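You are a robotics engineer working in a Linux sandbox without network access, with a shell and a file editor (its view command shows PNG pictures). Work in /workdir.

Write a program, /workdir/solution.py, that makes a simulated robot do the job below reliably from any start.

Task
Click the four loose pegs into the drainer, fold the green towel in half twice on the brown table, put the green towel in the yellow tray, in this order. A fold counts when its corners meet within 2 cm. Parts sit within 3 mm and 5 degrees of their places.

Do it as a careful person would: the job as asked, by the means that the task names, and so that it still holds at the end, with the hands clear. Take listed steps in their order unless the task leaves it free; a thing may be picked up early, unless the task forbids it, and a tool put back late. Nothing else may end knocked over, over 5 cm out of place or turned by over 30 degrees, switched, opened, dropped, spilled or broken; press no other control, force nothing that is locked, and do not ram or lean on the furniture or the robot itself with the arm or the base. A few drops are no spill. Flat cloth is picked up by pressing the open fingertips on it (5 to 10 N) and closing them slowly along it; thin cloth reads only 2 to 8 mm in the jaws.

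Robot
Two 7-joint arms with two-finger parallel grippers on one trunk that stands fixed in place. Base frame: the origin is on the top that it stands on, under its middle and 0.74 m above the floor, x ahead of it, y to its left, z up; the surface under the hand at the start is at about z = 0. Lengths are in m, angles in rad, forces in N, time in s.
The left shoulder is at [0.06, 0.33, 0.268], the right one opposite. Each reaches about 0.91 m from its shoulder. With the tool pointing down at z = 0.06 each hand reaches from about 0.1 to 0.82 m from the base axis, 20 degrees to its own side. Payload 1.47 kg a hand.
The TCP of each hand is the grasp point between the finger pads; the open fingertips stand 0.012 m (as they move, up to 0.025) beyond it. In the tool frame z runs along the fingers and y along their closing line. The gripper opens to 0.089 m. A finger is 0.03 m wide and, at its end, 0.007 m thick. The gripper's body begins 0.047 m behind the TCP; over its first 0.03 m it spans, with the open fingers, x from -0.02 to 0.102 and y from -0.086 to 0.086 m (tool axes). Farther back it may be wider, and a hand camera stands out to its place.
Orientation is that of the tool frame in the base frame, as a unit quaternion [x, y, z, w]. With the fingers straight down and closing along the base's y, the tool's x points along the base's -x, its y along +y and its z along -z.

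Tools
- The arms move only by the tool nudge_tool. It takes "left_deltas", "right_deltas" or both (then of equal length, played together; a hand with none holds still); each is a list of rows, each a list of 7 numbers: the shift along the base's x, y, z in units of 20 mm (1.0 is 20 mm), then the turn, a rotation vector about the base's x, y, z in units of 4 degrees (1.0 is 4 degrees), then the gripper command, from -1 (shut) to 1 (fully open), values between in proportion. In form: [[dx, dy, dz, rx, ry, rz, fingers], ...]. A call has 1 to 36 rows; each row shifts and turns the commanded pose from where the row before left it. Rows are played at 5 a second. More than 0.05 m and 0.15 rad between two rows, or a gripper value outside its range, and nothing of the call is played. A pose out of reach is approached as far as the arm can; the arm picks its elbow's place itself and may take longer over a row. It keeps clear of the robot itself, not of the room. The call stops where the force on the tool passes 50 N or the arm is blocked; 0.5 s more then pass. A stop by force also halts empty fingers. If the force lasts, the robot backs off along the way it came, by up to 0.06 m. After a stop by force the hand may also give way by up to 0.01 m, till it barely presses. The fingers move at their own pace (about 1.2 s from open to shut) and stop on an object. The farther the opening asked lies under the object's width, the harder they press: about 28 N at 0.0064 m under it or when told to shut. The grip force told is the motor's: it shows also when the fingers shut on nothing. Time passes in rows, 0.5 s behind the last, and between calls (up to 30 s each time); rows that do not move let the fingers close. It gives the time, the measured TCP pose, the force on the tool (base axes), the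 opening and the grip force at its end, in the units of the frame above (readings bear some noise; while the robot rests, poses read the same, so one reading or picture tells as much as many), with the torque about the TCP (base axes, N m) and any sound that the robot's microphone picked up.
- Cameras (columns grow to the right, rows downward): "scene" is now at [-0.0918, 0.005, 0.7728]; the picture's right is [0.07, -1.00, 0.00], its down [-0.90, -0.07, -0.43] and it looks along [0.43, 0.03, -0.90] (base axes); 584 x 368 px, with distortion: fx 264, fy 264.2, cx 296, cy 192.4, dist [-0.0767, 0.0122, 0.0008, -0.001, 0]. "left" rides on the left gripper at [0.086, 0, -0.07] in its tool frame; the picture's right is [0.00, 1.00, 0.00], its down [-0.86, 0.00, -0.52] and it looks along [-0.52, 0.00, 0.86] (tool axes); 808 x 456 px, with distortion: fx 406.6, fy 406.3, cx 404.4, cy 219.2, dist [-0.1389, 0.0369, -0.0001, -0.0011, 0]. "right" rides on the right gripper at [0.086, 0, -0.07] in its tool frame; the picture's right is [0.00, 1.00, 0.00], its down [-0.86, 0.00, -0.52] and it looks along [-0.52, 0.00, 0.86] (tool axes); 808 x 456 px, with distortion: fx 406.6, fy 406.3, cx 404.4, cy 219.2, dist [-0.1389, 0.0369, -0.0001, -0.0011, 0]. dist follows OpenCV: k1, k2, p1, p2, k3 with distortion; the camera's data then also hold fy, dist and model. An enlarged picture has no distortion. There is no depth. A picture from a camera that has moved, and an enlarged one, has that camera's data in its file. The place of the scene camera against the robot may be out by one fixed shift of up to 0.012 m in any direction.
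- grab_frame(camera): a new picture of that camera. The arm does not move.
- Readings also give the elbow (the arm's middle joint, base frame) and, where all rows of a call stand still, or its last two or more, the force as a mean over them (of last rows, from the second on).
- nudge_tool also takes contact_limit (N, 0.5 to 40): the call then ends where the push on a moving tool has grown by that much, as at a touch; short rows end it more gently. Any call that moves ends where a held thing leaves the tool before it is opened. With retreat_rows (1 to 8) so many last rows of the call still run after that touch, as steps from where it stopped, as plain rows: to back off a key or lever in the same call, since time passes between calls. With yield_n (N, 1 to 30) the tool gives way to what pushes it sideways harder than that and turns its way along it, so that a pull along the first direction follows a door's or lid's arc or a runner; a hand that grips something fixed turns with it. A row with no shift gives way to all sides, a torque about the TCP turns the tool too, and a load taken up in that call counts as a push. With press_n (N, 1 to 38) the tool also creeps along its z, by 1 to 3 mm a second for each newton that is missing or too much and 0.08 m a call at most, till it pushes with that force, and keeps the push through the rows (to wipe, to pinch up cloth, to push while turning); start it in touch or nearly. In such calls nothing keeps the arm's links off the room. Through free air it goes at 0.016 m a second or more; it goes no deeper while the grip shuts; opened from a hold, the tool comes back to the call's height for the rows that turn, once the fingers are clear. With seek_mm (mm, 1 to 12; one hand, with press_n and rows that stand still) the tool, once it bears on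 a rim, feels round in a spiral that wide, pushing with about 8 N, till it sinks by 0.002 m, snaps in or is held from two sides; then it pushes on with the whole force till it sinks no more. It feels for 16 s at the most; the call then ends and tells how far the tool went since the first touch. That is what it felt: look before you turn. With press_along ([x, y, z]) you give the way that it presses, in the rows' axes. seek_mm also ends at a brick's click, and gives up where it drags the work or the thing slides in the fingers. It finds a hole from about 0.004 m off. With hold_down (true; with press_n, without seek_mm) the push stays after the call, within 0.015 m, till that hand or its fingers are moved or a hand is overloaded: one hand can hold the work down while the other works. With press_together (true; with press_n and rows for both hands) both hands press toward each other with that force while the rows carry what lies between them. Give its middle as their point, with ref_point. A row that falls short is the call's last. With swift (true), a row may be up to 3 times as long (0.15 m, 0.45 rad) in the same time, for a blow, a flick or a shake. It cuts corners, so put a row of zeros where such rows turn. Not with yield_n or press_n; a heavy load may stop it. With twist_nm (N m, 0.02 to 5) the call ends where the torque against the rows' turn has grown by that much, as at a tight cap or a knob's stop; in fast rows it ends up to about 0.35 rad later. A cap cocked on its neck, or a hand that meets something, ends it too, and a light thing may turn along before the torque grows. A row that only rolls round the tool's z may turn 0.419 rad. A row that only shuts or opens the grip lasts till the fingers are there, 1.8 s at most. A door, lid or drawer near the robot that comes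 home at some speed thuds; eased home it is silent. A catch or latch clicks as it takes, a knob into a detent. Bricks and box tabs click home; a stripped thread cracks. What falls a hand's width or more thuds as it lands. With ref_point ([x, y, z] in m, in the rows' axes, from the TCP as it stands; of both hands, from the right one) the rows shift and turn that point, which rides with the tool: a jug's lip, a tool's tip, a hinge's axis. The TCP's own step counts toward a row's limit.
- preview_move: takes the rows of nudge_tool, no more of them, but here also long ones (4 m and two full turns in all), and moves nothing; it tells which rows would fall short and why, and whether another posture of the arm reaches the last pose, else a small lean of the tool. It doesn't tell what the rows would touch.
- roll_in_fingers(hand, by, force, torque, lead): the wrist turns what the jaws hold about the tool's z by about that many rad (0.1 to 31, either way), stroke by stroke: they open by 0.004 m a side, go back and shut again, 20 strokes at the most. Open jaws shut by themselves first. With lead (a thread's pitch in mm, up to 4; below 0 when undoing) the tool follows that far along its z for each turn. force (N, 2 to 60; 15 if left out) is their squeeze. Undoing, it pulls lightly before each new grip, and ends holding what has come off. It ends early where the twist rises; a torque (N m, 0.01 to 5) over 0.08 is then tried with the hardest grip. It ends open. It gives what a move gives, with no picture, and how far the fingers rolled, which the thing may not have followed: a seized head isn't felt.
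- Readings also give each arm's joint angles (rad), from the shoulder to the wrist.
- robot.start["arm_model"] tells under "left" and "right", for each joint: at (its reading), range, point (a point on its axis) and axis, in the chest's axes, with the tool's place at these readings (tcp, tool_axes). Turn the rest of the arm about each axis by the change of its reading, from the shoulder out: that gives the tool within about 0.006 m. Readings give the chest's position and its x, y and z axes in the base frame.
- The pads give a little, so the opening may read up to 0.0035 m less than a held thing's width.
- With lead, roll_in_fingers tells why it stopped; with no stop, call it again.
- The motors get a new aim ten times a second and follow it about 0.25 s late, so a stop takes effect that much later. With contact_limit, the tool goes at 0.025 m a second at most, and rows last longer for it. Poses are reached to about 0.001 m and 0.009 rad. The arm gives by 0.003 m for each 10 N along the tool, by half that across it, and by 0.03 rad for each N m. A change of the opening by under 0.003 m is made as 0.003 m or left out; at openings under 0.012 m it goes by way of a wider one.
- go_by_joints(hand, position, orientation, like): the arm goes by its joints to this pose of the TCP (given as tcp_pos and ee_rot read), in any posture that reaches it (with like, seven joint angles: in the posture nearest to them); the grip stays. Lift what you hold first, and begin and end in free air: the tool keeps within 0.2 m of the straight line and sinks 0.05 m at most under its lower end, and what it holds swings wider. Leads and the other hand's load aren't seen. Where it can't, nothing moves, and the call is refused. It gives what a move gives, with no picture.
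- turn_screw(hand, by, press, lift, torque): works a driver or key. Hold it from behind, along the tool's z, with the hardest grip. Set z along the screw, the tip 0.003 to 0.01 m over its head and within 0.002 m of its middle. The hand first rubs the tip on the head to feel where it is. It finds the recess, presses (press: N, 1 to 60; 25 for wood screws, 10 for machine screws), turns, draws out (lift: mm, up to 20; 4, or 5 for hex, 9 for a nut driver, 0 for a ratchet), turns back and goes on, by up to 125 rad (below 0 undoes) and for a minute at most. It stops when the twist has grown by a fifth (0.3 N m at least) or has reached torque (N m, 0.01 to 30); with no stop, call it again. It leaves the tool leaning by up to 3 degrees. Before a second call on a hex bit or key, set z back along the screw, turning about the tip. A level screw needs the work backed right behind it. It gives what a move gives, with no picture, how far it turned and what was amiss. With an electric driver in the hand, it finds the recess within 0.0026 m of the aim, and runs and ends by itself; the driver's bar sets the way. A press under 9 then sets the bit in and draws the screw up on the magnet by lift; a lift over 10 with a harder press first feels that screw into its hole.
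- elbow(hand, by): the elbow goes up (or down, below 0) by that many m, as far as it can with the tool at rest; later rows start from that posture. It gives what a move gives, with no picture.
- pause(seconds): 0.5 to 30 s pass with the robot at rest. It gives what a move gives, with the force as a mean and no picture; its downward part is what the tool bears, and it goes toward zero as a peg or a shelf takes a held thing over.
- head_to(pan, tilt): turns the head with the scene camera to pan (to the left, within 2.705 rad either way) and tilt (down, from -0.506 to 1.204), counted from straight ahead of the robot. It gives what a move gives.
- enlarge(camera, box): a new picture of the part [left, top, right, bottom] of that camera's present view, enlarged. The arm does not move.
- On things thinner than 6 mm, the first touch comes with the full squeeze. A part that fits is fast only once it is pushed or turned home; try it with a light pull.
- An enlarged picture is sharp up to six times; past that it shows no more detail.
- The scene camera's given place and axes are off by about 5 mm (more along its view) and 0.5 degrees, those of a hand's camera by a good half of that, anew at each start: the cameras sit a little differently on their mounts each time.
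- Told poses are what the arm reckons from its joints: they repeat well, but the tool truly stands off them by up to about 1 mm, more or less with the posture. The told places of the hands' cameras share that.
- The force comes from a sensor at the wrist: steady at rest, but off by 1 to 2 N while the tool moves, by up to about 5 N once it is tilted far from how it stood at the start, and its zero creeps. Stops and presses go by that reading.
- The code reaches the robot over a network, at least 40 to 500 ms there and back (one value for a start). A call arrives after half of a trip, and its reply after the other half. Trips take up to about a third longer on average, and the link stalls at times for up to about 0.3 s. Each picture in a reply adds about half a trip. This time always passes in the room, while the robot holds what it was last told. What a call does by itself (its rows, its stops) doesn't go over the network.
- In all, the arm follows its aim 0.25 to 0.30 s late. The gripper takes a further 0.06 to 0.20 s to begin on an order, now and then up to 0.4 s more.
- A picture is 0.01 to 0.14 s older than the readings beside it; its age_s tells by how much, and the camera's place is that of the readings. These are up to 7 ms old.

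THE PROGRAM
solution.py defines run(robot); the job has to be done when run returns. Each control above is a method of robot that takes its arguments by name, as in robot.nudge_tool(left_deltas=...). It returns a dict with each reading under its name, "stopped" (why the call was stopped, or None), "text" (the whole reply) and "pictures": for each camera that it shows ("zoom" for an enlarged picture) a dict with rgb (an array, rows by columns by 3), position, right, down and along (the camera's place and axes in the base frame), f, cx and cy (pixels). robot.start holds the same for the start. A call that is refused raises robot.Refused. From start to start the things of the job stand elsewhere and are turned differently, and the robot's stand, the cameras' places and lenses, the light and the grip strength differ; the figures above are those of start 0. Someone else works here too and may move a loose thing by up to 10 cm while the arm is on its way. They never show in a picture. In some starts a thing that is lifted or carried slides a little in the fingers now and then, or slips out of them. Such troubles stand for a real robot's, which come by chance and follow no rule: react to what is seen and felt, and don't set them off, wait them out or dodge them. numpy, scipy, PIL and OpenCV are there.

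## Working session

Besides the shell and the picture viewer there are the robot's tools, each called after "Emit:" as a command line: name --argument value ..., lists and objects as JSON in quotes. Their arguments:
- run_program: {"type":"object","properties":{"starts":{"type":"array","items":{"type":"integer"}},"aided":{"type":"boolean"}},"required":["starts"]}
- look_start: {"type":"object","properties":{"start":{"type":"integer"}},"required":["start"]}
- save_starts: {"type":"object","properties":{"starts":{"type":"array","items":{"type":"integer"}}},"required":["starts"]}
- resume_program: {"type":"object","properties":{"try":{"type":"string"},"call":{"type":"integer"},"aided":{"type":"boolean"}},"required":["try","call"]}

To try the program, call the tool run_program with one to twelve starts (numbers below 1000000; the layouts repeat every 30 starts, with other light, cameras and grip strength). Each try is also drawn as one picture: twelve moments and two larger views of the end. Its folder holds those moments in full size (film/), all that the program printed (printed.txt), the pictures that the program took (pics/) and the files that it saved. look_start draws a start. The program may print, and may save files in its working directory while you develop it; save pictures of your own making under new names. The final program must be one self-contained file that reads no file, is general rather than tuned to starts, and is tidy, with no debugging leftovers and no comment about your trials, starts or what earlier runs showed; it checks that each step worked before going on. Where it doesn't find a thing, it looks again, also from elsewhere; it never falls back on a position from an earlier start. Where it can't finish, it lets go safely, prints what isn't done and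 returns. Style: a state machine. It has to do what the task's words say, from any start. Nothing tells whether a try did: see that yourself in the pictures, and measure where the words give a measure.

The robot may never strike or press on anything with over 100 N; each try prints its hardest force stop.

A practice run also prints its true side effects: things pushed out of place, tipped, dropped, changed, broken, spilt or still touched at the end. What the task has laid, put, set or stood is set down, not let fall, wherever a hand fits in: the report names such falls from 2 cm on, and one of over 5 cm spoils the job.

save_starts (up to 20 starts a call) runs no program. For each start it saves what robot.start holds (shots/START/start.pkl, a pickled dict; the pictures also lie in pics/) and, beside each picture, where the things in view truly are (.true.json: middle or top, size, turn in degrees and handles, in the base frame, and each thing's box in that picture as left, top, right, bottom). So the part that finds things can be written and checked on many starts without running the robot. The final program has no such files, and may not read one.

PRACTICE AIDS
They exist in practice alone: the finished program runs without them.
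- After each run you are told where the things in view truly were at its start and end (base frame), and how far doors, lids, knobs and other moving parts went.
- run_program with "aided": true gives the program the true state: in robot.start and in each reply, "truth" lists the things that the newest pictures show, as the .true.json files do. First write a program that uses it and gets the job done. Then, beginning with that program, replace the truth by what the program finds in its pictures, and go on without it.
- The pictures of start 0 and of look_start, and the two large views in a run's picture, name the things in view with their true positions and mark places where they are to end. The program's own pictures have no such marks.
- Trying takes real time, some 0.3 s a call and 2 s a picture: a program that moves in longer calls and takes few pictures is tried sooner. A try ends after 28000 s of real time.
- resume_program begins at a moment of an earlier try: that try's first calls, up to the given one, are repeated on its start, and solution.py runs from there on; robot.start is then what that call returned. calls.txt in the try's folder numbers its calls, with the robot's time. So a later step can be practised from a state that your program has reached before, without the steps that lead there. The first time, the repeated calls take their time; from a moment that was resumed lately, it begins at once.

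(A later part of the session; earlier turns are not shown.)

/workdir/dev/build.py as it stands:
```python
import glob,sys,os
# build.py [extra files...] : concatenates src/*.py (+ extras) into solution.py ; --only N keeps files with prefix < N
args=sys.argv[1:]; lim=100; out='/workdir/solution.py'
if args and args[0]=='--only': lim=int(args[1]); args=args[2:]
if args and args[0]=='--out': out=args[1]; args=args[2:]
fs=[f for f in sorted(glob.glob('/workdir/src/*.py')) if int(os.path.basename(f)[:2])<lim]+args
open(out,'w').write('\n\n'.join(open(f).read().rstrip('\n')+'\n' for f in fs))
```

```bash
cd /workdir && wc -l src/* && python dev/build.py dev/rec.py dev/x_cloth.py; echo "DEAF=0.1; TIME_LIMIT=800" >> solution.py; python dev/mock3.py 2>&1 | tail -15
```

```text
    63 src/00_head.py
   164 src/10_camera.py
   246 src/20_motion.py
   204 src/30_things.py
   168 src/40_towel.py
    57 src/50_job.py
   203 src/55_pegs.py
   143 src/58_room.py
   333 src/60_spread.py
   289 src/65_fold.py
    64 src/90_run.py
  1934 total
c220 t0 v32 stretch 0.42 (0.002 0.002) {left:True right:True} {left:0.0007027 right:0.0008716}
c221 t0 v32 elbow right 0.09573 [0.025,-0.2409,0.5501] [0.025,-0.2409,0.5501] [0.,0.,0.]
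c224 t0 v32 elbow right 0.09524 [0.025,-0.2409,0.5501] [0.025,-0.2409,0.5501] [0.,0.,0.]
c228 t0 v33 tilt 25.67
c230 t0 v33 elbow right 0.09249 [0.025,-0.2409,0.5501] [0.025,-0.2409,0.5501] [0.,0.,0.]
c234 t0 v34 ear right [0.2575,-0.2275] 0.402 0.8266 0.3076 
c238 t0 v34 elbow right 0.09324 [0.025,-0.2409,0.5501] [0.025,-0.2409,0.5501] [0.,0.,0.]
c254 t0 v36 nipped (left) (0.012 0.007 0.007) w (0.002) ([0.3017,-0.003,0.016])
c259 t0 v36 elbow right 0.08292 [0.025,-0.2409,0.5501] [0.025,-0.2409,0.5501] [0.,0.,0.]
c263 t0 v37 tray now [-0.0099,-0.0011] 0
c266 t0 v37 tap [0.,0.,0.] 
c267 t0 v37 press 17 [0.,0.,0.] 
c268 t0 v37 press 23 [0.,0.,0.] 
c274 t0 v38 standing [0.1948,-0.3052] 0
```

```bash
cd /workdir && cat src/65_fold.py
```

```text
# ---------------------------------------------------------------- the job: folding the towel
LAID_Z = 0.036
# From a hanging fold's touch-down to its place: the share of the way that is left, and the share of the height.
TRAILING = ((1.0, 1.0), (0.7, 0.87), (0.42, 0.55), (0.15, 0.16), (0.0, 0.0))
# At those stages, how much higher the hand over the tray is: it starts low, so that the rim sweeps the hems back.
OVER_RIM = (0.026, 0.0, 0.01, 0.02, 0.026, 0.026)
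# The once folded towel's end is laid well over the tray's rim, then drawn back until it no longer droops.
LAID_OVER, OVERHANG = 0.036, 0.0205
END_GRIP = 0.05             # where that end is taken, from its corners
END_OPENING, END_LEAN = 0.036, np.radians(47)
TWO_LAYERS = (0.0021, 0.004)    # the openings that it gives
STAYS = 0.150               # this much of the towel stays on the table, which brings the second fold just over the rim


def trailing(end, back, hang, drag):
    """Places for a hand that lays what hangs from it down behind itself."""
    run, top = hang - TIPS + drag, hang + 0.004
    return [at(end + run * back, top + 0.04), *(at(end + left * run * back, LAID_Z + high * (top - LAID_Z))
                                                for left, high in TRAILING)]


def pad_at(place, az, lean, toward, opening):
    """The pose that has the tip of the lower pad at that place, the fingers slanting toward a direction."""
    back, upper = at(-np.sin(lean) * toward, np.cos(lean)), at(np.cos(lean) * toward, np.sin(lean))
    reach = np.interp(opening, (0.0, 0.045, MAX_OPENING), (TIPS, 0.0215, 0.012))
    return Pose(place + reach * back + opening / 2 * upper, az, lean * toward)


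class Folder(Spreader):
    """The states that fold the towel twice and lay it in the tray."""

    def __init__(self, robot):
        super().__init__(robot)
        self.tolerance = CORNER_GAP     # how much of a corner may be missing; it grows if one will not lie flat

    def corners_whole(self):
        return max(self.missing.values()) < self.tolerance

    def look_down(self, hand, xy, az):
        above = easy(hand, at(xy, 0.175), az)
        if distance(self.arms.place(hand), above.p) > 0.04:
            self.move_over({hand: above})
        self.arms.go(hand, above, opening=ASTRIDE, slack=0.02)
        return self.arms.look(hand)

    def far_corner(self, hand, edge, outside=False):
        """A close view of the short edge on the hand's side, and its far corner as it would lie if flat, or None."""
        inward, along = -SIDE[hand] * direction(edge.yaw), across(direction(edge.yaw))
        tip = edge.centre - edge.size[0] / 2 * inward
        xy, az = (tip + 0.025 * along - 0.055 * inward, heading(-along)) if outside else (tip + 0.11 * along, heading(inward))
        cloth = cloth_near(self.look_down(hand, xy, az), tip + 0.11 * along, 0.2)
        for run, depth in ((inward, along), (along, inward)):
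            tip = tip + (cloth.edge(tip, run, depth, (0.03, 0.08)) + FRINGE) * depth
        note("outside corner" if outside else "far corner", hand, tip, np.isfinite(tip).all() and (cloth.gap(tip), true_near(Corner(tip, 0, 0))))
        return cloth, Corner(tip, heading(inward + along), np.pi / 2) if np.isfinite(tip).all() else None

    def lies_down(self, hand, edge):
        """Whether the far corner lies on the table: one that stands up looks cut off from outside."""
        cloth, corner = self.far_corner(hand, edge, outside=True)
        return corner is not None and cloth.gap(corner.tip) < self.tolerance

    def astride_middle(self, hand, edge):
        """The hand on the towel's middle line at the short edge on its side; None unless that edge lies straight."""
        inward, along = -SIDE[hand] * direction(edge.yaw), across(direction(edge.yaw))
        lies_down = self.lies_down(hand, edge)
        cloth, corner = self.far_corner(hand, edge)
        if corner and cloth.gap(corner.tip) > CORNER_GAP and self.iron(hand, corner):
            cloth, corner = self.far_corner(hand, edge)
        if corner is None:
            return None
        self.missing[hand] = max(self.missing[hand], cloth.gap(corner.tip))
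        middle, runs = TOWEL[1] / 2, np.arange(0.05, 0.3, 0.002)
        inside = cloth.edge(corner.tip, along, inward, (middle - 0.02, middle + 0.02), 0.035)
        stripe = cloth.stripe(corner.tip + 0.01 * inward, along, inward, middle - 0.025, middle + 0.02)
        depth = runs[np.argmin(cloth.profile(cloth.mask, corner.tip, along, inward, runs, (0.03, 0.045, 0.06)) > 0.5)]
        note("end", hand, corner.tip, "stripe", stripe, "depth", depth, "inside", inside)
        if not (lies_down and abs(stripe - middle) < 0.011 and depth > 0.212 and np.isfinite(inside)):
            return None
        xy = corner.tip + stripe_side(middle, stripe) * along + (inside + HEM_INSIDE) * inward
        return Pose(at(xy, TIPS), heading(inward)) if self.hand_fits(hand, xy, heading(inward), ASTRIDE) else None

    def size_up(self):
        """Looks at how the towel lies. If it is flat, both hands take its middle line; else it is spread further."""
        cloth = self.find_towel()
        patch = Grid(self.spot(-0.2, -0.19, 0.0)[:2], self.spot(0.0, 0.19, 0.0)[:2], 0.005)
        if cloth.view.sample(yellowness(cloth.view), patch.level(TRAY_RIM)).mean() > 0.03:
            raise Setback("the tray stands on the towel's patch")
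        edge = cloth.far_edge()
        note("edge", tuple(edge), cloth.area, self.missing)
        flat = abs(edge.size[0] - TOWEL[0]) < 0.025 and edge.size[1] > 0.25 and cloth.area > 0.068
        if not (flat and self.corners_whole()):
            return self.take_corner(cloth)
        self.slide_tray(self.tray_aside)
        poses = {hand: self.astride_middle(hand, edge) for hand in HANDS}
        if all(poses.values()) and self.corners_whole():
            if self.nip(poses):
                return self.fold_once
            self.let_go(*HANDS)
            return self.size_up
        self.park(*HANDS)
        turn_over = not self.corners_whole()
        self.tolerance += 0.001
        return self.take_corner(cloth, single=turn_over)

    def fold_once(self):
        """Lifts the towel by its middle line and trails it down double, one end on the tray's rim."""
        arms, side = self.arms, SIDE[self.tray_hand]
        half = np.array([0.0, self.span() / 2 + 0.0015, 0.0])
        self.together({hand: easy(hand, at(arms.place(hand), 0.18), arms.pose(hand).az) for hand in HANDS}, step=0.015)
        arms.look("left")
        end = self.tray.centre + (0.055, -side * (TRAY_SIZE[0] / 2 - LAID_OVER + HEM_INSIDE + half[1]))
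        way = [{hand: easy(hand, place + SIDE[hand] * half + (hand == self.tray_hand) * higher * UP, -SIDE[hand] * np.pi / 2)
                for hand in HANDS}
               for place, higher in zip(trailing(end, direction(np.pi), TOWEL[1] / 2 + 0.013, 0.065), OVER_RIM)]
        way = [{hand: pose._replace(p=pose.p - at(TIPS * pose.lean, 0.0)) for hand, pose in stage.items()} for stage in way]
        self.together(way[0], step=0.02)
        self.check_holds(*HANDS)
        self.together(*way[1:], step=0.012)
        self.check_holds(*HANDS)
        return self.draw_back

    def leave_fold(self, hand):
        """Opens a hand away from the fold that it holds, and lifts it off."""
        self.arms.ease_fingers({hand: direction(np.pi)}, np.linspace(0.005, 0.054, 8))
        self.arms.go(hand, self.arms.shifted(hand, 0.05 * UP), step=0.025)

    def draw_back(self):
        """The hand at the towel's other end draws it back until a finger fits under the end on the rim."""
        arms, hand, puller = self.arms, self.tray_hand, OTHER[self.tray_hand]
        toward, corner = np.array([0.0, SIDE[puller]]), arms.place(hand)[:2] - (TOWEL[1] / 2 - 0.013, 0.0)
        self.leave_fold(hand)
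        for pull in (0.012, 0.003, 0.003, 0.004, 0.006):
            arms.go(puller, arms.shifted(puller, at(pull * toward, 0.0)), step=0.005)
            overhang = self.end_on_rim(corner, toward, END_GRIP, TRAY_RIM + 0.003)[2]
            note_truth(arms)
            if overhang < OVERHANG:
                break
        self.leave_fold(puller)
        return self.fold_twice

    def lying_box(self, slack):
        """The rectangle of the folded towel's part that lies flat on the table, pointing away from the tray."""
        cloth = self.from_above(self.tray_hand, self.spot(-0.11, 0.1 * SIDE[self.tray_hand], 0.0)[:2])
        part = self.tray.outside(cloth.outline) > 0.05
        box = cloth.box(part if part.any() else slice(None), np.pi / 2)
        width = np.median(cloth.profile(cloth.mask, box.centre, direction(box.yaw), across(direction(box.yaw)),
                                        np.linspace(-0.4, 0.4, 9) * box.size[0], np.arange(-0.15, 0.15, 0.001))) * 0.3
        note("box", tuple(box), "width", width)
        if not 0.0 < width - TOWEL[1] / 2 < slack:
            raise Setback("the towel did not fold as it should")
        return box._replace(yaw=box.yaw - np.pi * (self.tray_hand == "left"))

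    def find_end(self, hand, corner, inward, beside, z):
        """The place on an end of the folded towel, at height z, that lies that far beside the corner at its near edge."""
        along = across(inward) * np.sign(across(inward)[0])
        view = self.look_down(hand, corner + 0.025 * along + 0.02 * inward, heading(along))
        side, end = (cloth_near(view, corner, 0.15, height) for height in (z / 2, z))
        corner = corner + (side.edge(corner, inward, along, (0.015, 0.055), 0.035) + FRINGE + beside) * along
        place = corner + (end.edge(corner, along, inward, (-0.035, 0.015), 0.04) + FRINGE) * inward
        note("end", hand, place)
        if np.isnan(place).any():
            raise Setback("the folded towel's end was not found")
        return place

    def rim_under(self, place, toward, beside=0.0):
        """Where the line through a place leaves the tray in that direction; it may pass that far beside the tray."""
        points = place + np.arange(-0.45, 0.1, 0.0005)[:, None] * toward
        inside = points[self.tray._replace(size=TRAY_SIZE + (0.0, 2 * beside)).outside(points) < 0]
        if not len(inside):
            raise Setback("the towel does not lie in line with the tray")
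        return inside[-1]

    def end_on_rim(self, near, toward, beside, height):
        """A place on the end that overhangs the rim, beside the corner near; the rim's place there; the overhang."""
        end = self.find_end(self.tray_hand, self.rim_under(near, toward, 0.02) - 0.015 * toward, toward, beside, height)
        rim = self.rim_under(end, toward)
        note("overhang", (rim - end) @ toward)
        if not 0.003 < (rim - end) @ toward < 0.04:
            raise Setback("the towel's end does not lie on the tray's rim")
        return end, rim, (rim - end) @ toward

    def find_overhang(self, beside, height, slack):
        """The end and the rim as end_on_rim gives them, and the way along the towel."""
        self.park(OTHER[self.tray_hand])
        box = self.lying_box(slack)
        toward = direction(box.yaw)
        corner = box.centre - box.size[1] / 2 * SIDE[self.tray_hand] * across(toward)
        return *self.end_on_rim(corner, toward, beside, height)[:2], toward

    def take_end(self, rim, toward):
        """Slips the lower finger under the end that overhangs the rim, and closes on it while lifting it."""
        arms, hand = self.arms, self.tray_hand
        start, az = rim - 0.006 * toward, heading(SIDE[hand] * across(toward))
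        arms.go(hand, *(pad_at(at(start - 0.04 * toward, z), az, END_LEAN, toward, END_OPENING) for z in (0.08, 0.0135)),
                step=0.025, opening=END_OPENING)
        arms.go(hand, pad_at(at(start, 0.0135), az, END_LEAN, toward, END_OPENING), step=0.008)
        arms.look(hand)
        arms.steer(hand, [(pad_at(at(start + 0.004 * share ** 3 * toward, 0.0135 + 0.014 * share), az, END_LEAN, toward, width), width)
                          for share, width in zip(np.linspace(0, 1, 9)[1:], np.linspace(END_OPENING, NEARLY_SHUT, 9)[1:])])
        arms.grip({hand: 0.0})
        note("end held", arms.opening(hand))
        arms.look(hand); note_truth(arms)
        self.check_holds(hand)

    def fold_twice(self):
        """Draws the towel over the rim by half, and turns that half back over on to the other end."""
        arms, hand = self.arms, self.tray_hand
        end, rim, toward = self.find_overhang(END_GRIP, TRAY_RIM + 0.003, 0.016)
        self.take_end(rim, toward)
        if not TWO_LAYERS[0] < arms.opening(hand) < TWO_LAYERS[1]:
            raise Setback("the towel's end is not held by both its layers, lying flat")
        az, depth = heading(SIDE[hand] * across(toward)), distance(end, rim)
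        corner = rim + STAYS * toward - END_GRIP * SIDE[hand] * across(toward)
        pull, excess = 0.206 - depth, np.inf
        for _ in range(5):
            arms.go(hand, pad_at(at(rim - 0.9 * pull * toward, 0.026 + 0.42 * pull), az, np.radians(35), toward, 0.003), step=0.012)
            goal = self.find_end(OTHER[hand], corner, -toward, END_GRIP, 0.003)
            before, excess = excess, (goal - rim) @ toward - STAYS
            note("excess", excess); note_truth(arms)
            if excess < 0.002 or before < 0.009:
                break
            pull += max(0.6 * (excess - 0.005), 0.005)
        self.park(OTHER[hand])
        arms.look(hand)
        self.check_holds(hand)
        toward = unit(goal - rim)
        az = heading(SIDE[hand] * across(toward))
        stop = goal - (max(excess, 0.0) + depth - 0.002) * toward
        hinge, radius = at(rim - 0.016 * toward, 0.025), TOWEL[0] / 2 - depth - 0.005
        way = [pad_at(hinge + radius * at(-np.sin(lean) * toward, np.cos(lean)), az, 0.55 * lean, toward, 0.003)
               for lean in np.radians([40, 20, 0, -20])]
        way += [pad_at(at(stop - short * toward, z), az, np.radians(lean), toward, 0.003)
                for short, z, lean in ((0.003, 0.03, -20), (0.0, 0.021, -45))]
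        arms.go(hand, *way, step=0.015)
        arms.look(hand); note_truth(arms)
        self.check_holds(hand)
        arms.grip({hand: 0.014})
        arms.go(hand, arms.shifted(hand, at(0.03 * toward, 0.003)), arms.shifted(hand, at(0.04 * toward, 0.03)), step=0.008)
        arms.look(hand); note_truth(arms)
        return self.carry

    def carry(self):
        """Takes the folded towel by its last fold and draws it over the rim into the tray."""
        arms, hand = self.arms, self.tray_hand
        end, rim, toward = self.find_overhang(TOWEL[1] / 4, TRAY_RIM + 0.008, 0.023)
        self.take_end(rim, toward)
        arms.go(hand, arms.shifted(hand, 0.008 * UP))
        back = direction(self.tray.yaw) * np.sign(direction(self.tray.yaw) @ toward)
        az, depth = heading(SIDE[hand] * across(back)), distance(end, rim)
        way = [pad_at(at(self.tray.centre + run * back, z), az, np.radians(lean), back, 0.005)
               for run, z, lean in ((0.06, 0.036, 40), (-0.03, 0.03, 40), (depth - 0.09, 0.014, 30))]
        arms.go(hand, *way, step=0.012)
        arms.look(hand); note_truth(arms)
        self.check_holds(hand)
        arms.steer(hand, [(pad_at(at(self.tray.centre + (depth - 0.09) * back, 0.014), az, np.radians(30), back, width), width)
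                          for width in (0.012, 0.02, 0.028)])
        arms.go(hand, arms.shifted(hand, at(-0.014 * back, 0.006)), arms.shifted(hand, at(-0.035 * back, 0.06)), step=0.008)
        return self.check_towel

    def check_towel(self):
        """Looks whether the towel lies in the tray, and has the size that two good folds give."""
        arms, hand = self.arms, self.tray_hand
        view = self.look_at_tray()
        cloth = cloth_near(view, self.tray.centre, 0.24, TRAY_FLOOR + 0.005)
        box = cloth.box(slice(None), self.tray.yaw)
        note("packet", tuple(box), cloth.area, self.tray.outside(cloth.outline).max()); note_truth(self.arms)
        if cloth.area < 0.015 or self.tray.outside(cloth.outline).max() > 0.005:
            raise Setback("the towel does not lie in the tray")
        if (np.abs(box.size - 2 * FRINGE - TOWEL / 2) > (0.022, 0.026)).any():
            raise Setback("the towel in the tray is not neatly folded")
        return self.towel_done

    def put_down(self):
        """After a setback: takes empty hands out of the way, lays down the towel if it is held, and lets go."""
        arms = self.arms
        holding = [hand for hand in HANDS if self.holds(hand)]
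        for hand in HANDS:
            if hand not in holding:
                self.let_go(hand)
                arms.go(hand, arms.shifted(hand, (0.0, 0.04 * SIDE[hand] * (self.span() < 0.2), 0.03)), slack=1.0)
                self.park(hand)
        if len(holding) == 2 and any(arms.place(hand)[2] > 0.13 for hand in holding):
            self.trail(min(self.span(), 0.34))
        elif len(holding) == 1 and arms.place(holding[0])[2] > 0.06:
            self.holder = holding[0]
            self.draw_out(LANE_DOWN)
        self.let_go(*HANDS)
        self.missing = dict.fromkeys(HANDS, np.inf)
        return self.make_room
```

```bash
cd /workdir && python dev/mock3.py 2>&1 | grep -c Traceback; cat src/90_run.py src/50_job.py; tail -3 solution.py
```

```text
0
# ---------------------------------------------------------------- the state machine
TIME_LIMIT, SETBACK_LIMIT = 2400.0, 14


class Job(PegWorker, Folder):
    """Each state is a method that does one step, checks it and returns the next state."""

    def __init__(self, robot):
        super().__init__(robot)
        self.undone = ["the pegs are not all clicked into the drainer", "the towel does not lie folded twice in the tray"]
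        self.recovery = self.begin      # the state that follows a setback
        self.setbacks = 0

    def count_sockets(self):
        self.recovery = self.clear_peg_hand
        return super().count_sockets()

    def pegs_done(self):
        self.undone.pop(0)
        self.recovery = self.put_down
        return self.make_room

    def towel_done(self):
        self.undone.pop(0)
        self.recovery, self.setbacks = self.tidy_up, SETBACK_LIMIT - 2
        return self.tidy_up

    def tidy_up(self):
        """Slides the tray back to where it stood, a little short of the arm's base, and takes the hands away."""
        if self.tray_home:
            home = self.tray_home
            self.slide_tray(home._replace(centre=home.centre + 0.01 * unit(home.centre - BASE[self.tray_hand])))
        self.park(*HANDS)
        return None

    def give_up(self):
        """Sets down what is held and clears away as far as that can be done."""
        set_down = self.put_peg_back if len(self.undone) == 2 and self.holds_peg() else self.put_down
        for step in (set_down, self.tidy_up):
            try:
                step()
            except Setback as setback:
                print("while clearing away:", setback)

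    def work(self, state):
        start = self.arms.reading["t"]
        while state:
            self.trace(state)
            try:
                state = state()
            except Setback as setback:
                print("setback:", setback)
                note("SETBACK", setback)
                self.setbacks += 1
                state = self.recovery
            late = state == self.size_up and self.arms.reading["t"] > start + TIME_LIMIT
            if late or self.setbacks > SETBACK_LIMIT:
                state = self.give_up()
        print("not done: " + "; ".join(self.undone) if self.undone else "done")


def run(robot):
    job = Job(robot)
    job.work(job.begin)
# ---------------------------------------------------------------- the job: looking round
def lookout(hand, x=0.42, y=0.28):
    return Pose(np.array([x, y * SIDE[hand], 0.38]), 0.0, np.radians([12, 0]))


class Worker:
    """What all states share: the arms, what has been found, and looking round."""

    def __init__(self, robot):
        self.arms = Arms(robot)
        self.table = self.tray = self.drainer = self.block = self.head_view = None
        self.calibrated = set()

    def begin(self):
        for hand in sorted(HANDS, key=lambda hand: -abs(self.arms.place(hand)[1])):
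            self.arms.take_posture(hand, lookout(hand))
        self.arms.call("head_to", pan=0.0, tilt=1.12)
        return self.survey

    def calibrated_look(self, hand):
        """A picture with the fingers open, which also tells how the camera sits if that isn't known yet."""
        arms = self.arms
        picture = arms.picture(hand)
        mount = None if hand in self.calibrated else find_mount(View(picture))
        if mount is not None:
            arms.mount[hand] = mount
            self.calibrated.add(hand)
        return hand_view(picture, arms.place(hand), arms.mount[hand])

    def look_round(self, x=0.42, y=0.28):
        """Pictures of the whole table from both hands, with open and with shut fingers, and from the head."""
        arms = self.arms
        for hand in HANDS:
            if distance(arms.place(hand), lookout(hand, x, y).p) > 0.01 or arms.opening(hand) < 0.085:
                arms.swing_to(hand, lookout(hand, x, y), opening=MAX_OPENING)
        arms.grip({hand: MAX_OPENING for hand in HANDS})
        views = [self.calibrated_look(hand) for hand in HANDS]
        arms.grip({hand: 0.012 for hand in HANDS})
        return views + [arms.look(camera) for camera in (*HANDS, "scene")]

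    def note_drainer(self, drainer):
        """Keeps the drainer's pose, its sockets numbered as before."""
        if self.drainer is not None and abs(wrap(drainer.yaw - self.drainer.yaw)) > np.pi / 2:
            drainer = drainer._replace(yaw=drainer.yaw + np.pi)
        self.drainer = drainer

    def survey_things(self):
        """Finds the table and what stands on it, looking again from elsewhere if something is missed."""
        for spot in ((0.42, 0.28), (0.36, 0.17), (0.40, 0.38)):
            views = self.look_round(*spot)
            self.table = self.table or find_table(views)
            tray, drainer = find_tray(views, self.table), find_drainer(views[:-1], self.table)
            if tray and drainer:
                self.tray, self.head_view = tray, views[-1]
                self.note_drainer(drainer)
                return views
        raise Setback("the tray or the drainer was not found")
    except SystemExit: pass
    except Exception: note(traceback.format_exc())
DEAF=0.1; TIME_LIMIT=800
```

Emit:
run_program --starts '[360,361,362,363,364,365,367,368,369,371,376,380]' --aided true

```text
start 360: the program ran to its end; ended at 504 s after 317 calls; force stops 0; side effects: none; picture: runs/069_start360/film.png
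truly, at the start (base frame, m): drainer peg middle [0.432, -0.254, 0.061], turned 55.0 degrees; drainer peg middle [0.391, -0.226, 0.061], turned 55.0 degrees; drainer peg middle [0.461, -0.213, 0.061], turned 55.0 degrees; drainer peg middle [0.42, -0.185, 0.061], turned 55.0 degrees; green towel middle [0.278, -0.026, 0.02], its own corners [[0.373, -0.005, 0.001], [0.283, 0.02, 0.001], [0.146, -0.044, 0.001], [0.229, -0.017, 0.025]], 19% lying open; brown table top [0.165, 0.03, 0.0], turned -90.0 degrees; yellow tray top [0.305, 0.338, 0.004], turned -108.0 degrees; peg block middle [0.426, -0.22, 0.01], turned 55.0 degrees; glassware drainer middle [0.225, -0.255, 0.064], turned 90.0 degrees; yellow tray middle [0.305, 0.338, 0.011], turned 72.0 degrees
truly, at the end (base frame, m): drainer peg middle [0.281, -0.226, 0.073], turned 70.0 degrees; drainer peg middle [0.225, -0.226, 0.073], turned 73.0 degrees; drainer peg middle [0.225, -0.284, 0.073], turned 57.0 degrees; drainer peg middle [0.281, -0.284, 0.073], turned 46.0 degrees; green towel middle [0.309, 0.339, 0.009], its own corners [[0.387, 0.261, 0.005], [0.385, 0.254, 0.01], [0.382, 0.26, 0.011], [0.37, 0.261, 0.012]], 27% lying open; brown table top [0.165, 0.03, 0.0], turned -90.0 degrees; yellow tray top [0.315, 0.338, 0.004], turned -108.0 degrees; peg block middle [0.427, -0.22, 0.01], turned 55.0 degrees; yellow tray middle [0.315, 0.338, 0.011], turned 72.0 degrees; glassware drainer middle [0.225, -0.255, 0.064], turned 90.0 degrees
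done

start 361: the program ran to its end; ended at 552 s after 358 calls; force stops 0; side effects: none; picture: runs/069_start361/film.png
truly, at the start (base frame, m): drainer peg middle [0.461, -0.168, 0.061], turned 85.0 degrees; drainer peg middle [0.411, -0.164, 0.061], turned 85.0 degrees; drainer peg middle [0.465, -0.118, 0.061], turned 85.0 degrees; drainer peg middle [0.415, -0.114, 0.061], turned 85.0 degrees; green towel middle [0.237, 0.003, 0.02], its own corners [[0.327, 0.04, 0.001], [0.231, 0.059, 0.001], [0.118, -0.018, 0.001], [0.187, 0.055, 0.01]], 20% lying open; brown table top [0.165, 0.03, 0.0], turned -90.0 degrees; yellow tray top [0.319, 0.352, 0.004], turned -87.0 degrees; glassware drainer middle [0.225, -0.255, 0.064], turned 90.0 degrees; peg block middle [0.438, -0.141, 0.01], turned 85.0 degrees; yellow tray middle [0.319, 0.352, 0.011], turned 93.0 degrees
truly, at the end (base frame, m): drainer peg middle [0.225, -0.284, 0.073], turned 81.0 degrees; drainer peg middle [0.281, -0.284, 0.073], turned 90.0 degrees; drainer peg middle [0.225, -0.226, 0.073], turned 90.0 degrees; drainer peg middle [0.281, -0.226, 0.073], turned 78.0 degrees; green towel middle [0.323, 0.356, 0.008], its own corners [[0.237, 0.414, 0.015], [0.238, 0.417, 0.014], [0.225, 0.416, 0.013], [0.226, 0.411, 0.01]], 27% lying open; brown table top [0.165, 0.03, 0.0], turned -90.0 degrees; yellow tray top [0.329, 0.355, 0.004], turned -87.0 degrees; peg block middle [0.439, -0.141, 0.01], turned 86.0 degrees; glassware drainer middle [0.225, -0.255, 0.064], turned 90.0 degrees; yellow tray middle [0.329, 0.355, 0.011], turned 93.0 degrees
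done

start 362: the program ran to its end; ended at 760 s after 395 calls; force stops 0; side effects: none; picture: runs/069_start362/film.png
truly, at the start (base frame, m): drainer peg middle [0.431, -0.255, 0.061], turned 120.0 degrees; drainer peg middle [0.388, -0.281, 0.061], turned 120.0 degrees; drainer peg middle [0.405, -0.212, 0.061], turned 120.0 degrees; drainer peg middle [0.362, -0.237, 0.061], turned 120.0 degrees; green towel middle [0.22, -0.113, 0.022], its own corners [[0.316, -0.079, 0.001], [0.226, -0.064, 0.001], [0.108, -0.104, 0.001], [0.167, -0.091, 0.032]], 17% lying open; brown table top [0.165, -0.07, 0.0], turned -90.0 degrees; yellow tray top [0.329, 0.293, 0.004], turned -102.0 degrees; peg block middle [0.397, -0.246, 0.01], turned 120.0 degrees; glassware drainer middle [0.225, -0.355, 0.064], turned 90.0 degrees; yellow tray middle [0.329, 0.293, 0.011], turned 78.0 degrees
truly, at the end (base frame, m): drainer peg middle [0.281, -0.384, 0.073], turned 95.0 degrees; drainer peg middle [0.281, -0.326, 0.073], turned 111.0 degrees; drainer peg middle [0.225, -0.326, 0.073], turned 104.0 degrees; drainer peg middle [0.225, -0.384, 0.073], turned 85.0 degrees; green towel middle [0.346, 0.285, 0.007], its own corners [[0.421, 0.206, 0.005], [0.419, 0.205, 0.006], [0.422, 0.201, 0.008], [0.416, 0.202, 0.009]], 27% lying open; brown table top [0.165, -0.07, 0.0], turned -90.0 degrees; yellow tray top [0.338, 0.291, 0.004], turned -102.0 degrees; peg block middle [0.397, -0.246, 0.01], turned 120.0 degrees; glassware drainer middle [0.225, -0.355, 0.064], turned 90.0 degrees; yellow tray middle [0.338, 0.291, 0.011], turned 78.0 degrees
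done

start 363: the program ran to its end; ended at 881 s after 480 calls; force stops 0; side effects: tea towel is still touched; picture: runs/069_start363/film.png
truly, at the start (base frame, m): drainer peg middle [0.438, -0.373, 0.061], turned 122.0 degrees; drainer peg middle [0.395, -0.4, 0.061], turned 122.0 degrees; drainer peg middle [0.411, -0.331, 0.061], turned 122.0 degrees; drainer peg middle [0.369, -0.357, 0.061], turned 122.0 degrees; green towel middle [0.181, -0.195, 0.021], its own corners [[0.285, -0.178, 0.001], [0.205, -0.139, 0.001], [0.071, -0.148, 0.001], [0.146, -0.167, 0.032]], 23% lying open; brown table top [0.165, -0.17, 0.0], turned -90.0 degrees; yellow tray top [0.227, 0.077, 0.004], turned -86.0 degrees; glassware drainer middle [0.225, -0.455, 0.064], turned 90.0 degrees; peg block middle [0.403, -0.365, 0.01], turned 122.0 degrees; yellow tray middle [0.227, 0.077, 0.011], turned 94.0 degrees
truly, at the end (base frame, m): drainer peg middle [0.225, -0.426, 0.073], turned 102.0 degrees; drainer peg middle [0.281, -0.426, 0.073], turned 111.0 degrees; drainer peg middle [0.225, -0.484, 0.073], turned 81.0 degrees; drainer peg middle [0.281, -0.484, 0.073], turned 105.0 degrees; green towel middle [0.187, -0.093, 0.01], its own corners [[0.287, -0.231, 0.007], [0.362, -0.088, 0.001], [0.214, -0.036, 0.007], [0.078, 0.016, 0.015]], 50% lying open; brown table top [0.165, -0.17, 0.0], turned -90.0 degrees; yellow tray top [0.233, 0.07, 0.004], turned -86.0 degrees; peg block middle [0.403, -0.365, 0.01], turned 122.0 degrees; glassware drainer middle [0.225, -0.455, 0.064], turned 90.0 degrees; yellow tray middle [0.233, 0.07, 0.011], turned 94.0 degrees
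not done: the towel does not lie folded twice in the tray

start 364: the program ran to its end; ended at 953 s after 566 calls; force stops 0; side effects: none; picture: runs/069_start364/film.png
truly, at the start (base frame, m): drainer peg middle [0.025, 0.147, 0.061], turned -104.0 degrees; drainer peg middle [0.073, 0.134, 0.061], turned -104.0 degrees; drainer peg middle [0.013, 0.098, 0.061], turned -104.0 degrees; drainer peg middle [0.061, 0.086, 0.061], turned -104.0 degrees; green towel middle [0.142, -0.173, 0.021], its own corners [[0.047, -0.173, 0.001], [0.126, -0.221, 0.001], [0.262, -0.211, 0.001], [0.193, -0.211, 0.024]], 20% lying open; brown table top [0.285, -0.18, 0.0], turned 90.0 degrees; yellow tray top [0.294, -0.476, 0.004], turned 116.0 degrees; glassware drainer middle [0.225, 0.105, 0.064], turned -90.0 degrees; yellow tray middle [0.294, -0.476, 0.011], turned -64.0 degrees
truly, at the end (base frame, m): drainer peg middle [0.225, 0.134, 0.073], turned -40.0 degrees; drainer peg middle [0.169, 0.135, 0.073], turned -79.0 degrees; drainer peg middle [0.226, 0.076, 0.073], turned -84.0 degrees; drainer peg middle [0.169, 0.076, 0.073], turned -81.0 degrees; green towel middle [0.325, -0.196, 0.004], its own corners [[0.282, -0.009, 0.002], [0.457, -0.022, 0.003], [0.43, -0.343, 0.029], [0.306, -0.362, 0.026]], 69% lying open; brown table top [0.285, -0.18, 0.0], turned 90.0 degrees; yellow tray top [0.302, -0.478, 0.004], turned 116.0 degrees; yellow tray middle [0.302, -0.478, 0.011], turned -64.0 degrees; glassware drainer middle [0.225, 0.105, 0.064], turned -90.0 degrees; peg block middle [0.044, 0.116, 0.01], turned -104.0 degrees
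setback: the towel slipped out
not done: the towel does not lie folded twice in the tray

start 365: the program ran to its end; ended at 681 s after 382 calls; force stops 0; side effects: none; picture: runs/069_start365/film.png
truly, at the start (base frame, m): drainer peg middle [0.024, 0.204, 0.061], turned -99.0 degrees; drainer peg middle [0.073, 0.196, 0.061], turned -99.0 degrees; drainer peg middle [0.015, 0.155, 0.061], turned -99.0 degrees; drainer peg middle [0.065, 0.147, 0.061], turned -99.0 degrees; green towel middle [0.206, 0.015, 0.023], its own corners [[0.101, 0.026, 0.001], [0.182, -0.026, 0.001], [0.337, 0.004, 0.001], [0.233, -0.034, 0.02]], 20% lying open; brown table top [0.285, 0.02, 0.0], turned 90.0 degrees; yellow tray top [0.292, -0.316, 0.004], turned 80.0 degrees; glassware drainer middle [0.225, 0.305, 0.064], turned -90.0 degrees
truly, at the end (base frame, m): drainer peg middle [0.225, 0.276, 0.073], turned -31.0 degrees; drainer peg middle [0.225, 0.334, 0.073], turned 11.0 degrees; drainer peg middle [0.169, 0.276, 0.073], turned -12.0 degrees; green towel middle [0.296, -0.317, 0.008], its own corners [[0.199, -0.369, 0.007], [0.2, -0.366, 0.005], [0.199, -0.37, 0.015], [0.199, -0.37, 0.011]], 26% lying open; brown table top [0.285, 0.02, 0.0], turned 90.0 degrees; yellow tray top [0.301, -0.315, 0.004], turned 80.0 degrees; yellow tray middle [0.301, -0.315, 0.011], turned -100.0 degrees; glassware drainer middle [0.225, 0.305, 0.064], turned -90.0 degrees
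done

start 367: the program ran to its end; ended at 304 s after 279 calls; force stops 0; side effects: none; picture: runs/069_start367/film.png
truly, at the start (base frame, m): drainer peg middle [0.425, -0.392, 0.061], turned 58.0 degrees; drainer peg middle [0.382, -0.366, 0.061], turned 58.0 degrees; drainer peg middle [0.451, -0.349, 0.061], turned 58.0 degrees; drainer peg middle [0.408, -0.323, 0.061], turned 58.0 degrees; green towel middle [0.245, -0.173, 0.022], its own corners [[0.352, -0.132, 0.001], [0.265, -0.118, 0.001], [0.126, -0.191, 0.001], [0.234, -0.13, 0.033]], 18% lying open; brown table top [0.165, -0.17, 0.0], turned -90.0 degrees; yellow tray top [0.278, 0.05, 0.004], turned -82.0 degrees; peg block middle [0.417, -0.357, 0.01], turned 58.0 degrees; yellow tray middle [0.278, 0.05, 0.011], turned 98.0 degrees; glassware drainer middle [0.225, -0.455, 0.064], turned 90.0 degrees
truly, at the end (base frame, m): drainer peg middle [0.225, -0.426, 0.073], turned 42.0 degrees; drainer peg middle [0.281, -0.484, 0.073], turned 32.0 degrees; drainer peg middle [0.161, -0.47, 0.023], turned 118.0 degrees; drainer peg middle [0.225, -0.484, 0.073], turned 13.0 degrees; green towel middle [0.236, -0.174, 0.017], its own corners [[0.346, -0.123, 0.001], [0.264, -0.117, 0.001], [0.112, -0.193, 0.001], [0.193, -0.132, 0.023]], 19% lying open; brown table top [0.165, -0.17, 0.0], turned -90.0 degrees; yellow tray top [0.278, 0.05, 0.004], turned -82.0 degrees; peg block middle [0.416, -0.357, 0.01], turned 59.0 degrees; glassware drainer middle [0.225, -0.455, 0.064], turned 90.0 degrees; yellow tray middle [0.278, 0.05, 0.011], turned 98.0 degrees
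setback: the peg does not stand in its socket
setback: the block is no longer where it was
setback: no peg was found
setback: no peg was found
setback: no peg was found
setback: no peg was found
setback: no peg was found
setback: no peg was found
setback: no peg was found
setback: no peg was found
setback: no peg was found
setback: no peg was found
setback: no peg was found
setback: no peg was found
setback: no peg was found
not done: the pegs are not all clicked into the drainer; the towel does not lie folded twice in the tray

start 368: the program ran to its end; ended at 879 s after 439 calls; force stops 0; side effects: tea towel on the floor; picture: runs/069_start368/film.png
truly, at the start (base frame, m): drainer peg middle [0.408, -0.569, 0.061], turned 83.0 degrees; drainer peg middle [0.358, -0.562, 0.061], turned 83.0 degrees; drainer peg middle [0.414, -0.519, 0.061], turned 83.0 degrees; drainer peg middle [0.365, -0.513, 0.061], turned 83.0 degrees; green towel middle [0.254, -0.255, 0.021], its own corners [[0.357, -0.202, 0.001], [0.262, -0.198, 0.001], [0.147, -0.242, 0.001], [0.205, -0.242, 0.038]], 19% lying open; brown table top [0.115, -0.27, 0.0], turned -90.0 degrees; yellow tray top [0.248, 0.058, 0.004], turned -93.0 degrees; glassware drainer middle [0.175, -0.555, 0.064], turned 90.0 degrees; peg block middle [0.386, -0.541, 0.01], turned 83.0 degrees; yellow tray middle [0.248, 0.058, 0.011], turned 87.0 degrees
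truly, at the end (base frame, m): drainer peg middle [0.175, -0.584, 0.073], turned 39.0 degrees; drainer peg middle [0.231, -0.526, 0.073], turned 86.0 degrees; drainer peg middle [0.175, -0.526, 0.073], turned 45.0 degrees; drainer peg middle [0.231, -0.584, 0.073], turned 54.0 degrees; green towel middle [0.452, -0.207, -0.73], its own corners [[0.502, -0.346, -0.739], [0.409, -0.235, -0.734], [0.44, -0.014, -0.734], [0.557, -0.096, -0.735]], 38% lying open; brown table top [0.115, -0.27, 0.0], turned -90.0 degrees; yellow tray top [0.254, 0.05, 0.004], turned -93.0 degrees; peg block middle [0.386, -0.541, 0.01], turned 83.0 degrees; glassware drainer middle [0.175, -0.555, 0.064], turned 90.0 degrees; yellow tray middle [0.254, 0.05, 0.011], turned 87.0 degrees
setback: stopped in row 9 (left hand): the arm was blocked (forearm on something outside); the commanded pose is now the measured one
not done: the towel does not lie folded twice in the tray

start 369: the program ran to its end; ended at 662 s after 424 calls; force stops 0; side effects: none; picture: runs/069_start369/film.png
truly, at the start (base frame, m): drainer peg middle [0.398, -0.199, 0.061], turned 61.0 degrees; drainer peg middle [0.355, -0.174, 0.061], turned 61.0 degrees; drainer peg middle [0.423, -0.155, 0.061], turned 61.0 degrees; drainer peg middle [0.379, -0.131, 0.061], turned 61.0 degrees; green towel middle [0.188, -0.006, 0.022], its own corners [[0.287, -0.015, 0.001], [0.203, 0.04, 0.001], [0.068, 0.027, 0.001], [0.153, 0.049, 0.001]], 19% lying open; brown table top [0.165, 0.03, 0.0], turned -90.0 degrees; yellow tray top [0.316, 0.312, 0.004], turned -69.0 degrees; peg block middle [0.389, -0.165, 0.01], turned 61.0 degrees; yellow tray middle [0.316, 0.312, 0.011], turned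 111.0 degrees; blue plate case middle [0.265, -0.99, 0.012], turned 174.0 degrees; sealed sample pot middle [0.395, -0.99, 0.015], turned 90.0 degrees
truly, at the end (base frame, m): drainer peg middle [0.281, -0.284, 0.073], turned 53.0 degrees; drainer peg middle [0.225, -0.284, 0.073], turned 50.0 degrees; drainer peg middle [0.281, -0.226, 0.073], turned 63.0 degrees; drainer peg middle [0.225, -0.226, 0.073], turned 61.0 degrees; green towel middle [0.318, 0.31, 0.008], its own corners [[0.207, 0.344, 0.007], [0.22, 0.342, 0.02], [0.214, 0.336, 0.005], [0.215, 0.339, 0.006]], 28% lying open; brown table top [0.165, 0.03, 0.0], turned -90.0 degrees; yellow tray top [0.324, 0.308, 0.004], turned -69.0 degrees; peg block middle [0.389, -0.165, 0.01], turned 60.0 degrees; glassware drainer middle [0.225, -0.255, 0.064], turned 90.0 degrees; yellow tray middle [0.324, 0.308, 0.011], turned 111.0 degrees
done

start 371: the program ran to its end; ended at 928 s after 463 calls; force stops 0; side effects: none; picture: runs/069_start371/film.png
truly, at the start (base frame, m): drainer peg middle [0.451, -0.383, 0.061], turned 69.0 degrees; drainer peg middle [0.405, -0.365, 0.061], turned 69.0 degrees; drainer peg middle [0.469, -0.337, 0.061], turned 69.0 degrees; drainer peg middle [0.423, -0.318, 0.061], turned 69.0 degrees; green towel middle [0.229, -0.167, 0.022], its own corners [[0.331, -0.164, 0.001], [0.246, -0.119, 0.001], [0.11, -0.165, 0.001], [0.204, -0.133, 0.036]], 19% lying open; brown table top [0.165, -0.17, 0.0], turned -90.0 degrees; yellow tray top [0.259, 0.089, 0.004], turned -106.0 degrees; glassware drainer middle [0.225, -0.455, 0.064], turned 90.0 degrees; peg block middle [0.437, -0.351, 0.01], turned 69.0 degrees; yellow tray middle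 [0.259, 0.089, 0.011], turned 74.0 degrees
truly, at the end (base frame, m): drainer peg middle [0.281, -0.484, 0.073], turned 41.0 degrees; drainer peg middle [0.281, -0.426, 0.073], turned 51.0 degrees; drainer peg middle [0.225, -0.484, 0.073], turned 29.0 degrees; drainer peg middle [0.225, -0.426, 0.073], turned 40.0 degrees; green towel middle [0.279, 0.084, 0.009], its own corners [[0.346, 0.002, 0.011], [0.338, 0.003, 0.017], [0.368, 0.0, 0.005], [0.347, -0.002, 0.005]], 26% lying open; brown table top [0.165, -0.17, 0.0], turned -90.0 degrees; yellow tray top [0.277, 0.084, 0.004], turned -105.0 degrees; peg block middle [0.437, -0.351, 0.01], turned 69.0 degrees; glassware drainer middle [0.225, -0.455, 0.064], turned 90.0 degrees; yellow tray middle [0.277, 0.084, 0.011], turned 75.0 degrees
done

start 376: the program ran to its end; ended at 866 s after 477 calls; force stops 0; side effects: none; picture: runs/069_start376/film.png
truly, at the start (base frame, m): drainer peg middle [0.461, -0.504, 0.061], turned 83.0 degrees; drainer peg middle [0.411, -0.497, 0.061], turned 83.0 degrees; drainer peg middle [0.467, -0.454, 0.061], turned 83.0 degrees; drainer peg middle [0.417, -0.448, 0.061], turned 83.0 degrees; green towel middle [0.314, -0.308, 0.022], its own corners [[0.411, -0.286, 0.001], [0.339, -0.25, 0.001], [0.203, -0.32, 0.001], [0.254, -0.272, 0.019]], 20% lying open; brown table top [0.165, -0.27, 0.0], turned -90.0 degrees; yellow tray top [0.316, 0.042, 0.004], turned -112.0 degrees; peg block middle [0.439, -0.476, 0.01], turned 83.0 degrees; yellow tray middle [0.316, 0.042, 0.011], turned 68.0 degrees; glassware drainer middle [0.225, -0.555, 0.064], turned 90.0 degrees
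truly, at the end (base frame, m): drainer peg middle [0.225, -0.526, 0.073], turned 56.0 degrees; drainer peg middle [0.282, -0.584, 0.073], turned 59.0 degrees; drainer peg middle [0.282, -0.526, 0.073], turned 60.0 degrees; drainer peg middle [0.225, -0.584, 0.073], turned 45.0 degrees; green towel middle [0.312, -0.297, 0.019], its own corners [[0.373, -0.263, 0.004], [0.32, -0.37, 0.022], [0.257, -0.335, 0.001], [0.322, -0.189, 0.001]], 21% lying open; brown table top [0.165, -0.27, 0.0], turned -90.0 degrees; yellow tray top [0.324, 0.034, 0.004], turned -112.0 degrees; peg block middle [0.439, -0.476, 0.01], turned 83.0 degrees; glassware drainer middle [0.225, -0.555, 0.064], turned 90.0 degrees; yellow tray middle [0.324, 0.034, 0.011], turned 68.0 degrees
setback: stopped in row 10 (left hand): the arm was blocked (forearm on something outside); the commanded pose is now the measured one
setback: stopped in row 1 (left hand): the arm was blocked (forearm on something outside); the commanded pose is now the measured one
setback: stopped in row 1 (left hand): the arm was blocked (forearm on something outside); the commanded pose is now the measured one
not done: the towel does not lie folded twice in the tray

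start 380: the program ran to its end; ended at 857 s after 413 calls; force stops 0; side effects: none; picture: runs/069_start380/film.png
truly, at the start (base frame, m): drainer peg middle [0.034, 0.163, 0.061], turned -79.0 degrees; drainer peg middle [0.083, 0.172, 0.061], turned -79.0 degrees; drainer peg middle [0.043, 0.113, 0.061], turned -79.0 degrees; drainer peg middle [0.092, 0.123, 0.061], turned -79.0 degrees; green towel middle [0.223, 0.011, 0.02], its own corners [[0.119, -0.006, 0.001], [0.211, -0.045, 0.001], [0.344, -0.012, 0.001], [0.256, -0.032, 0.036]], 20% lying open; brown table top [0.285, -0.08, 0.0], turned 90.0 degrees; yellow tray top [0.301, -0.403, 0.004], turned 105.0 degrees; glassware drainer middle [0.225, 0.205, 0.064], turned -90.0 degrees; yellow tray middle [0.301, -0.403, 0.011], turned -75.0 degrees
truly, at the end (base frame, m): drainer peg middle [0.225, 0.176, 0.073], turned -25.0 degrees; drainer peg middle [0.225, 0.234, 0.073], turned -27.0 degrees; drainer peg middle [0.169, 0.234, 0.073], turned -26.0 degrees; drainer peg middle [0.169, 0.176, 0.073], turned -53.0 degrees; green towel middle [0.315, -0.092, 0.004], its own corners [[0.286, 0.075, 0.038], [0.399, 0.093, 0.007], [0.439, -0.272, 0.009], [0.294, -0.265, 0.004]], 67% lying open; brown table top [0.285, -0.08, 0.0], turned 90.0 degrees; yellow tray top [0.31, -0.407, 0.004], turned 106.0 degrees; yellow tray middle [0.31, -0.407, 0.011], turned -74.0 degrees; glassware drainer middle [0.225, 0.205, 0.064], turned -90.0 degrees; peg block middle [0.063, 0.143, 0.01], turned -79.0 degrees
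setback: the towel in the tray is not neatly folded
not done: the towel does not lie folded twice in the tray
```

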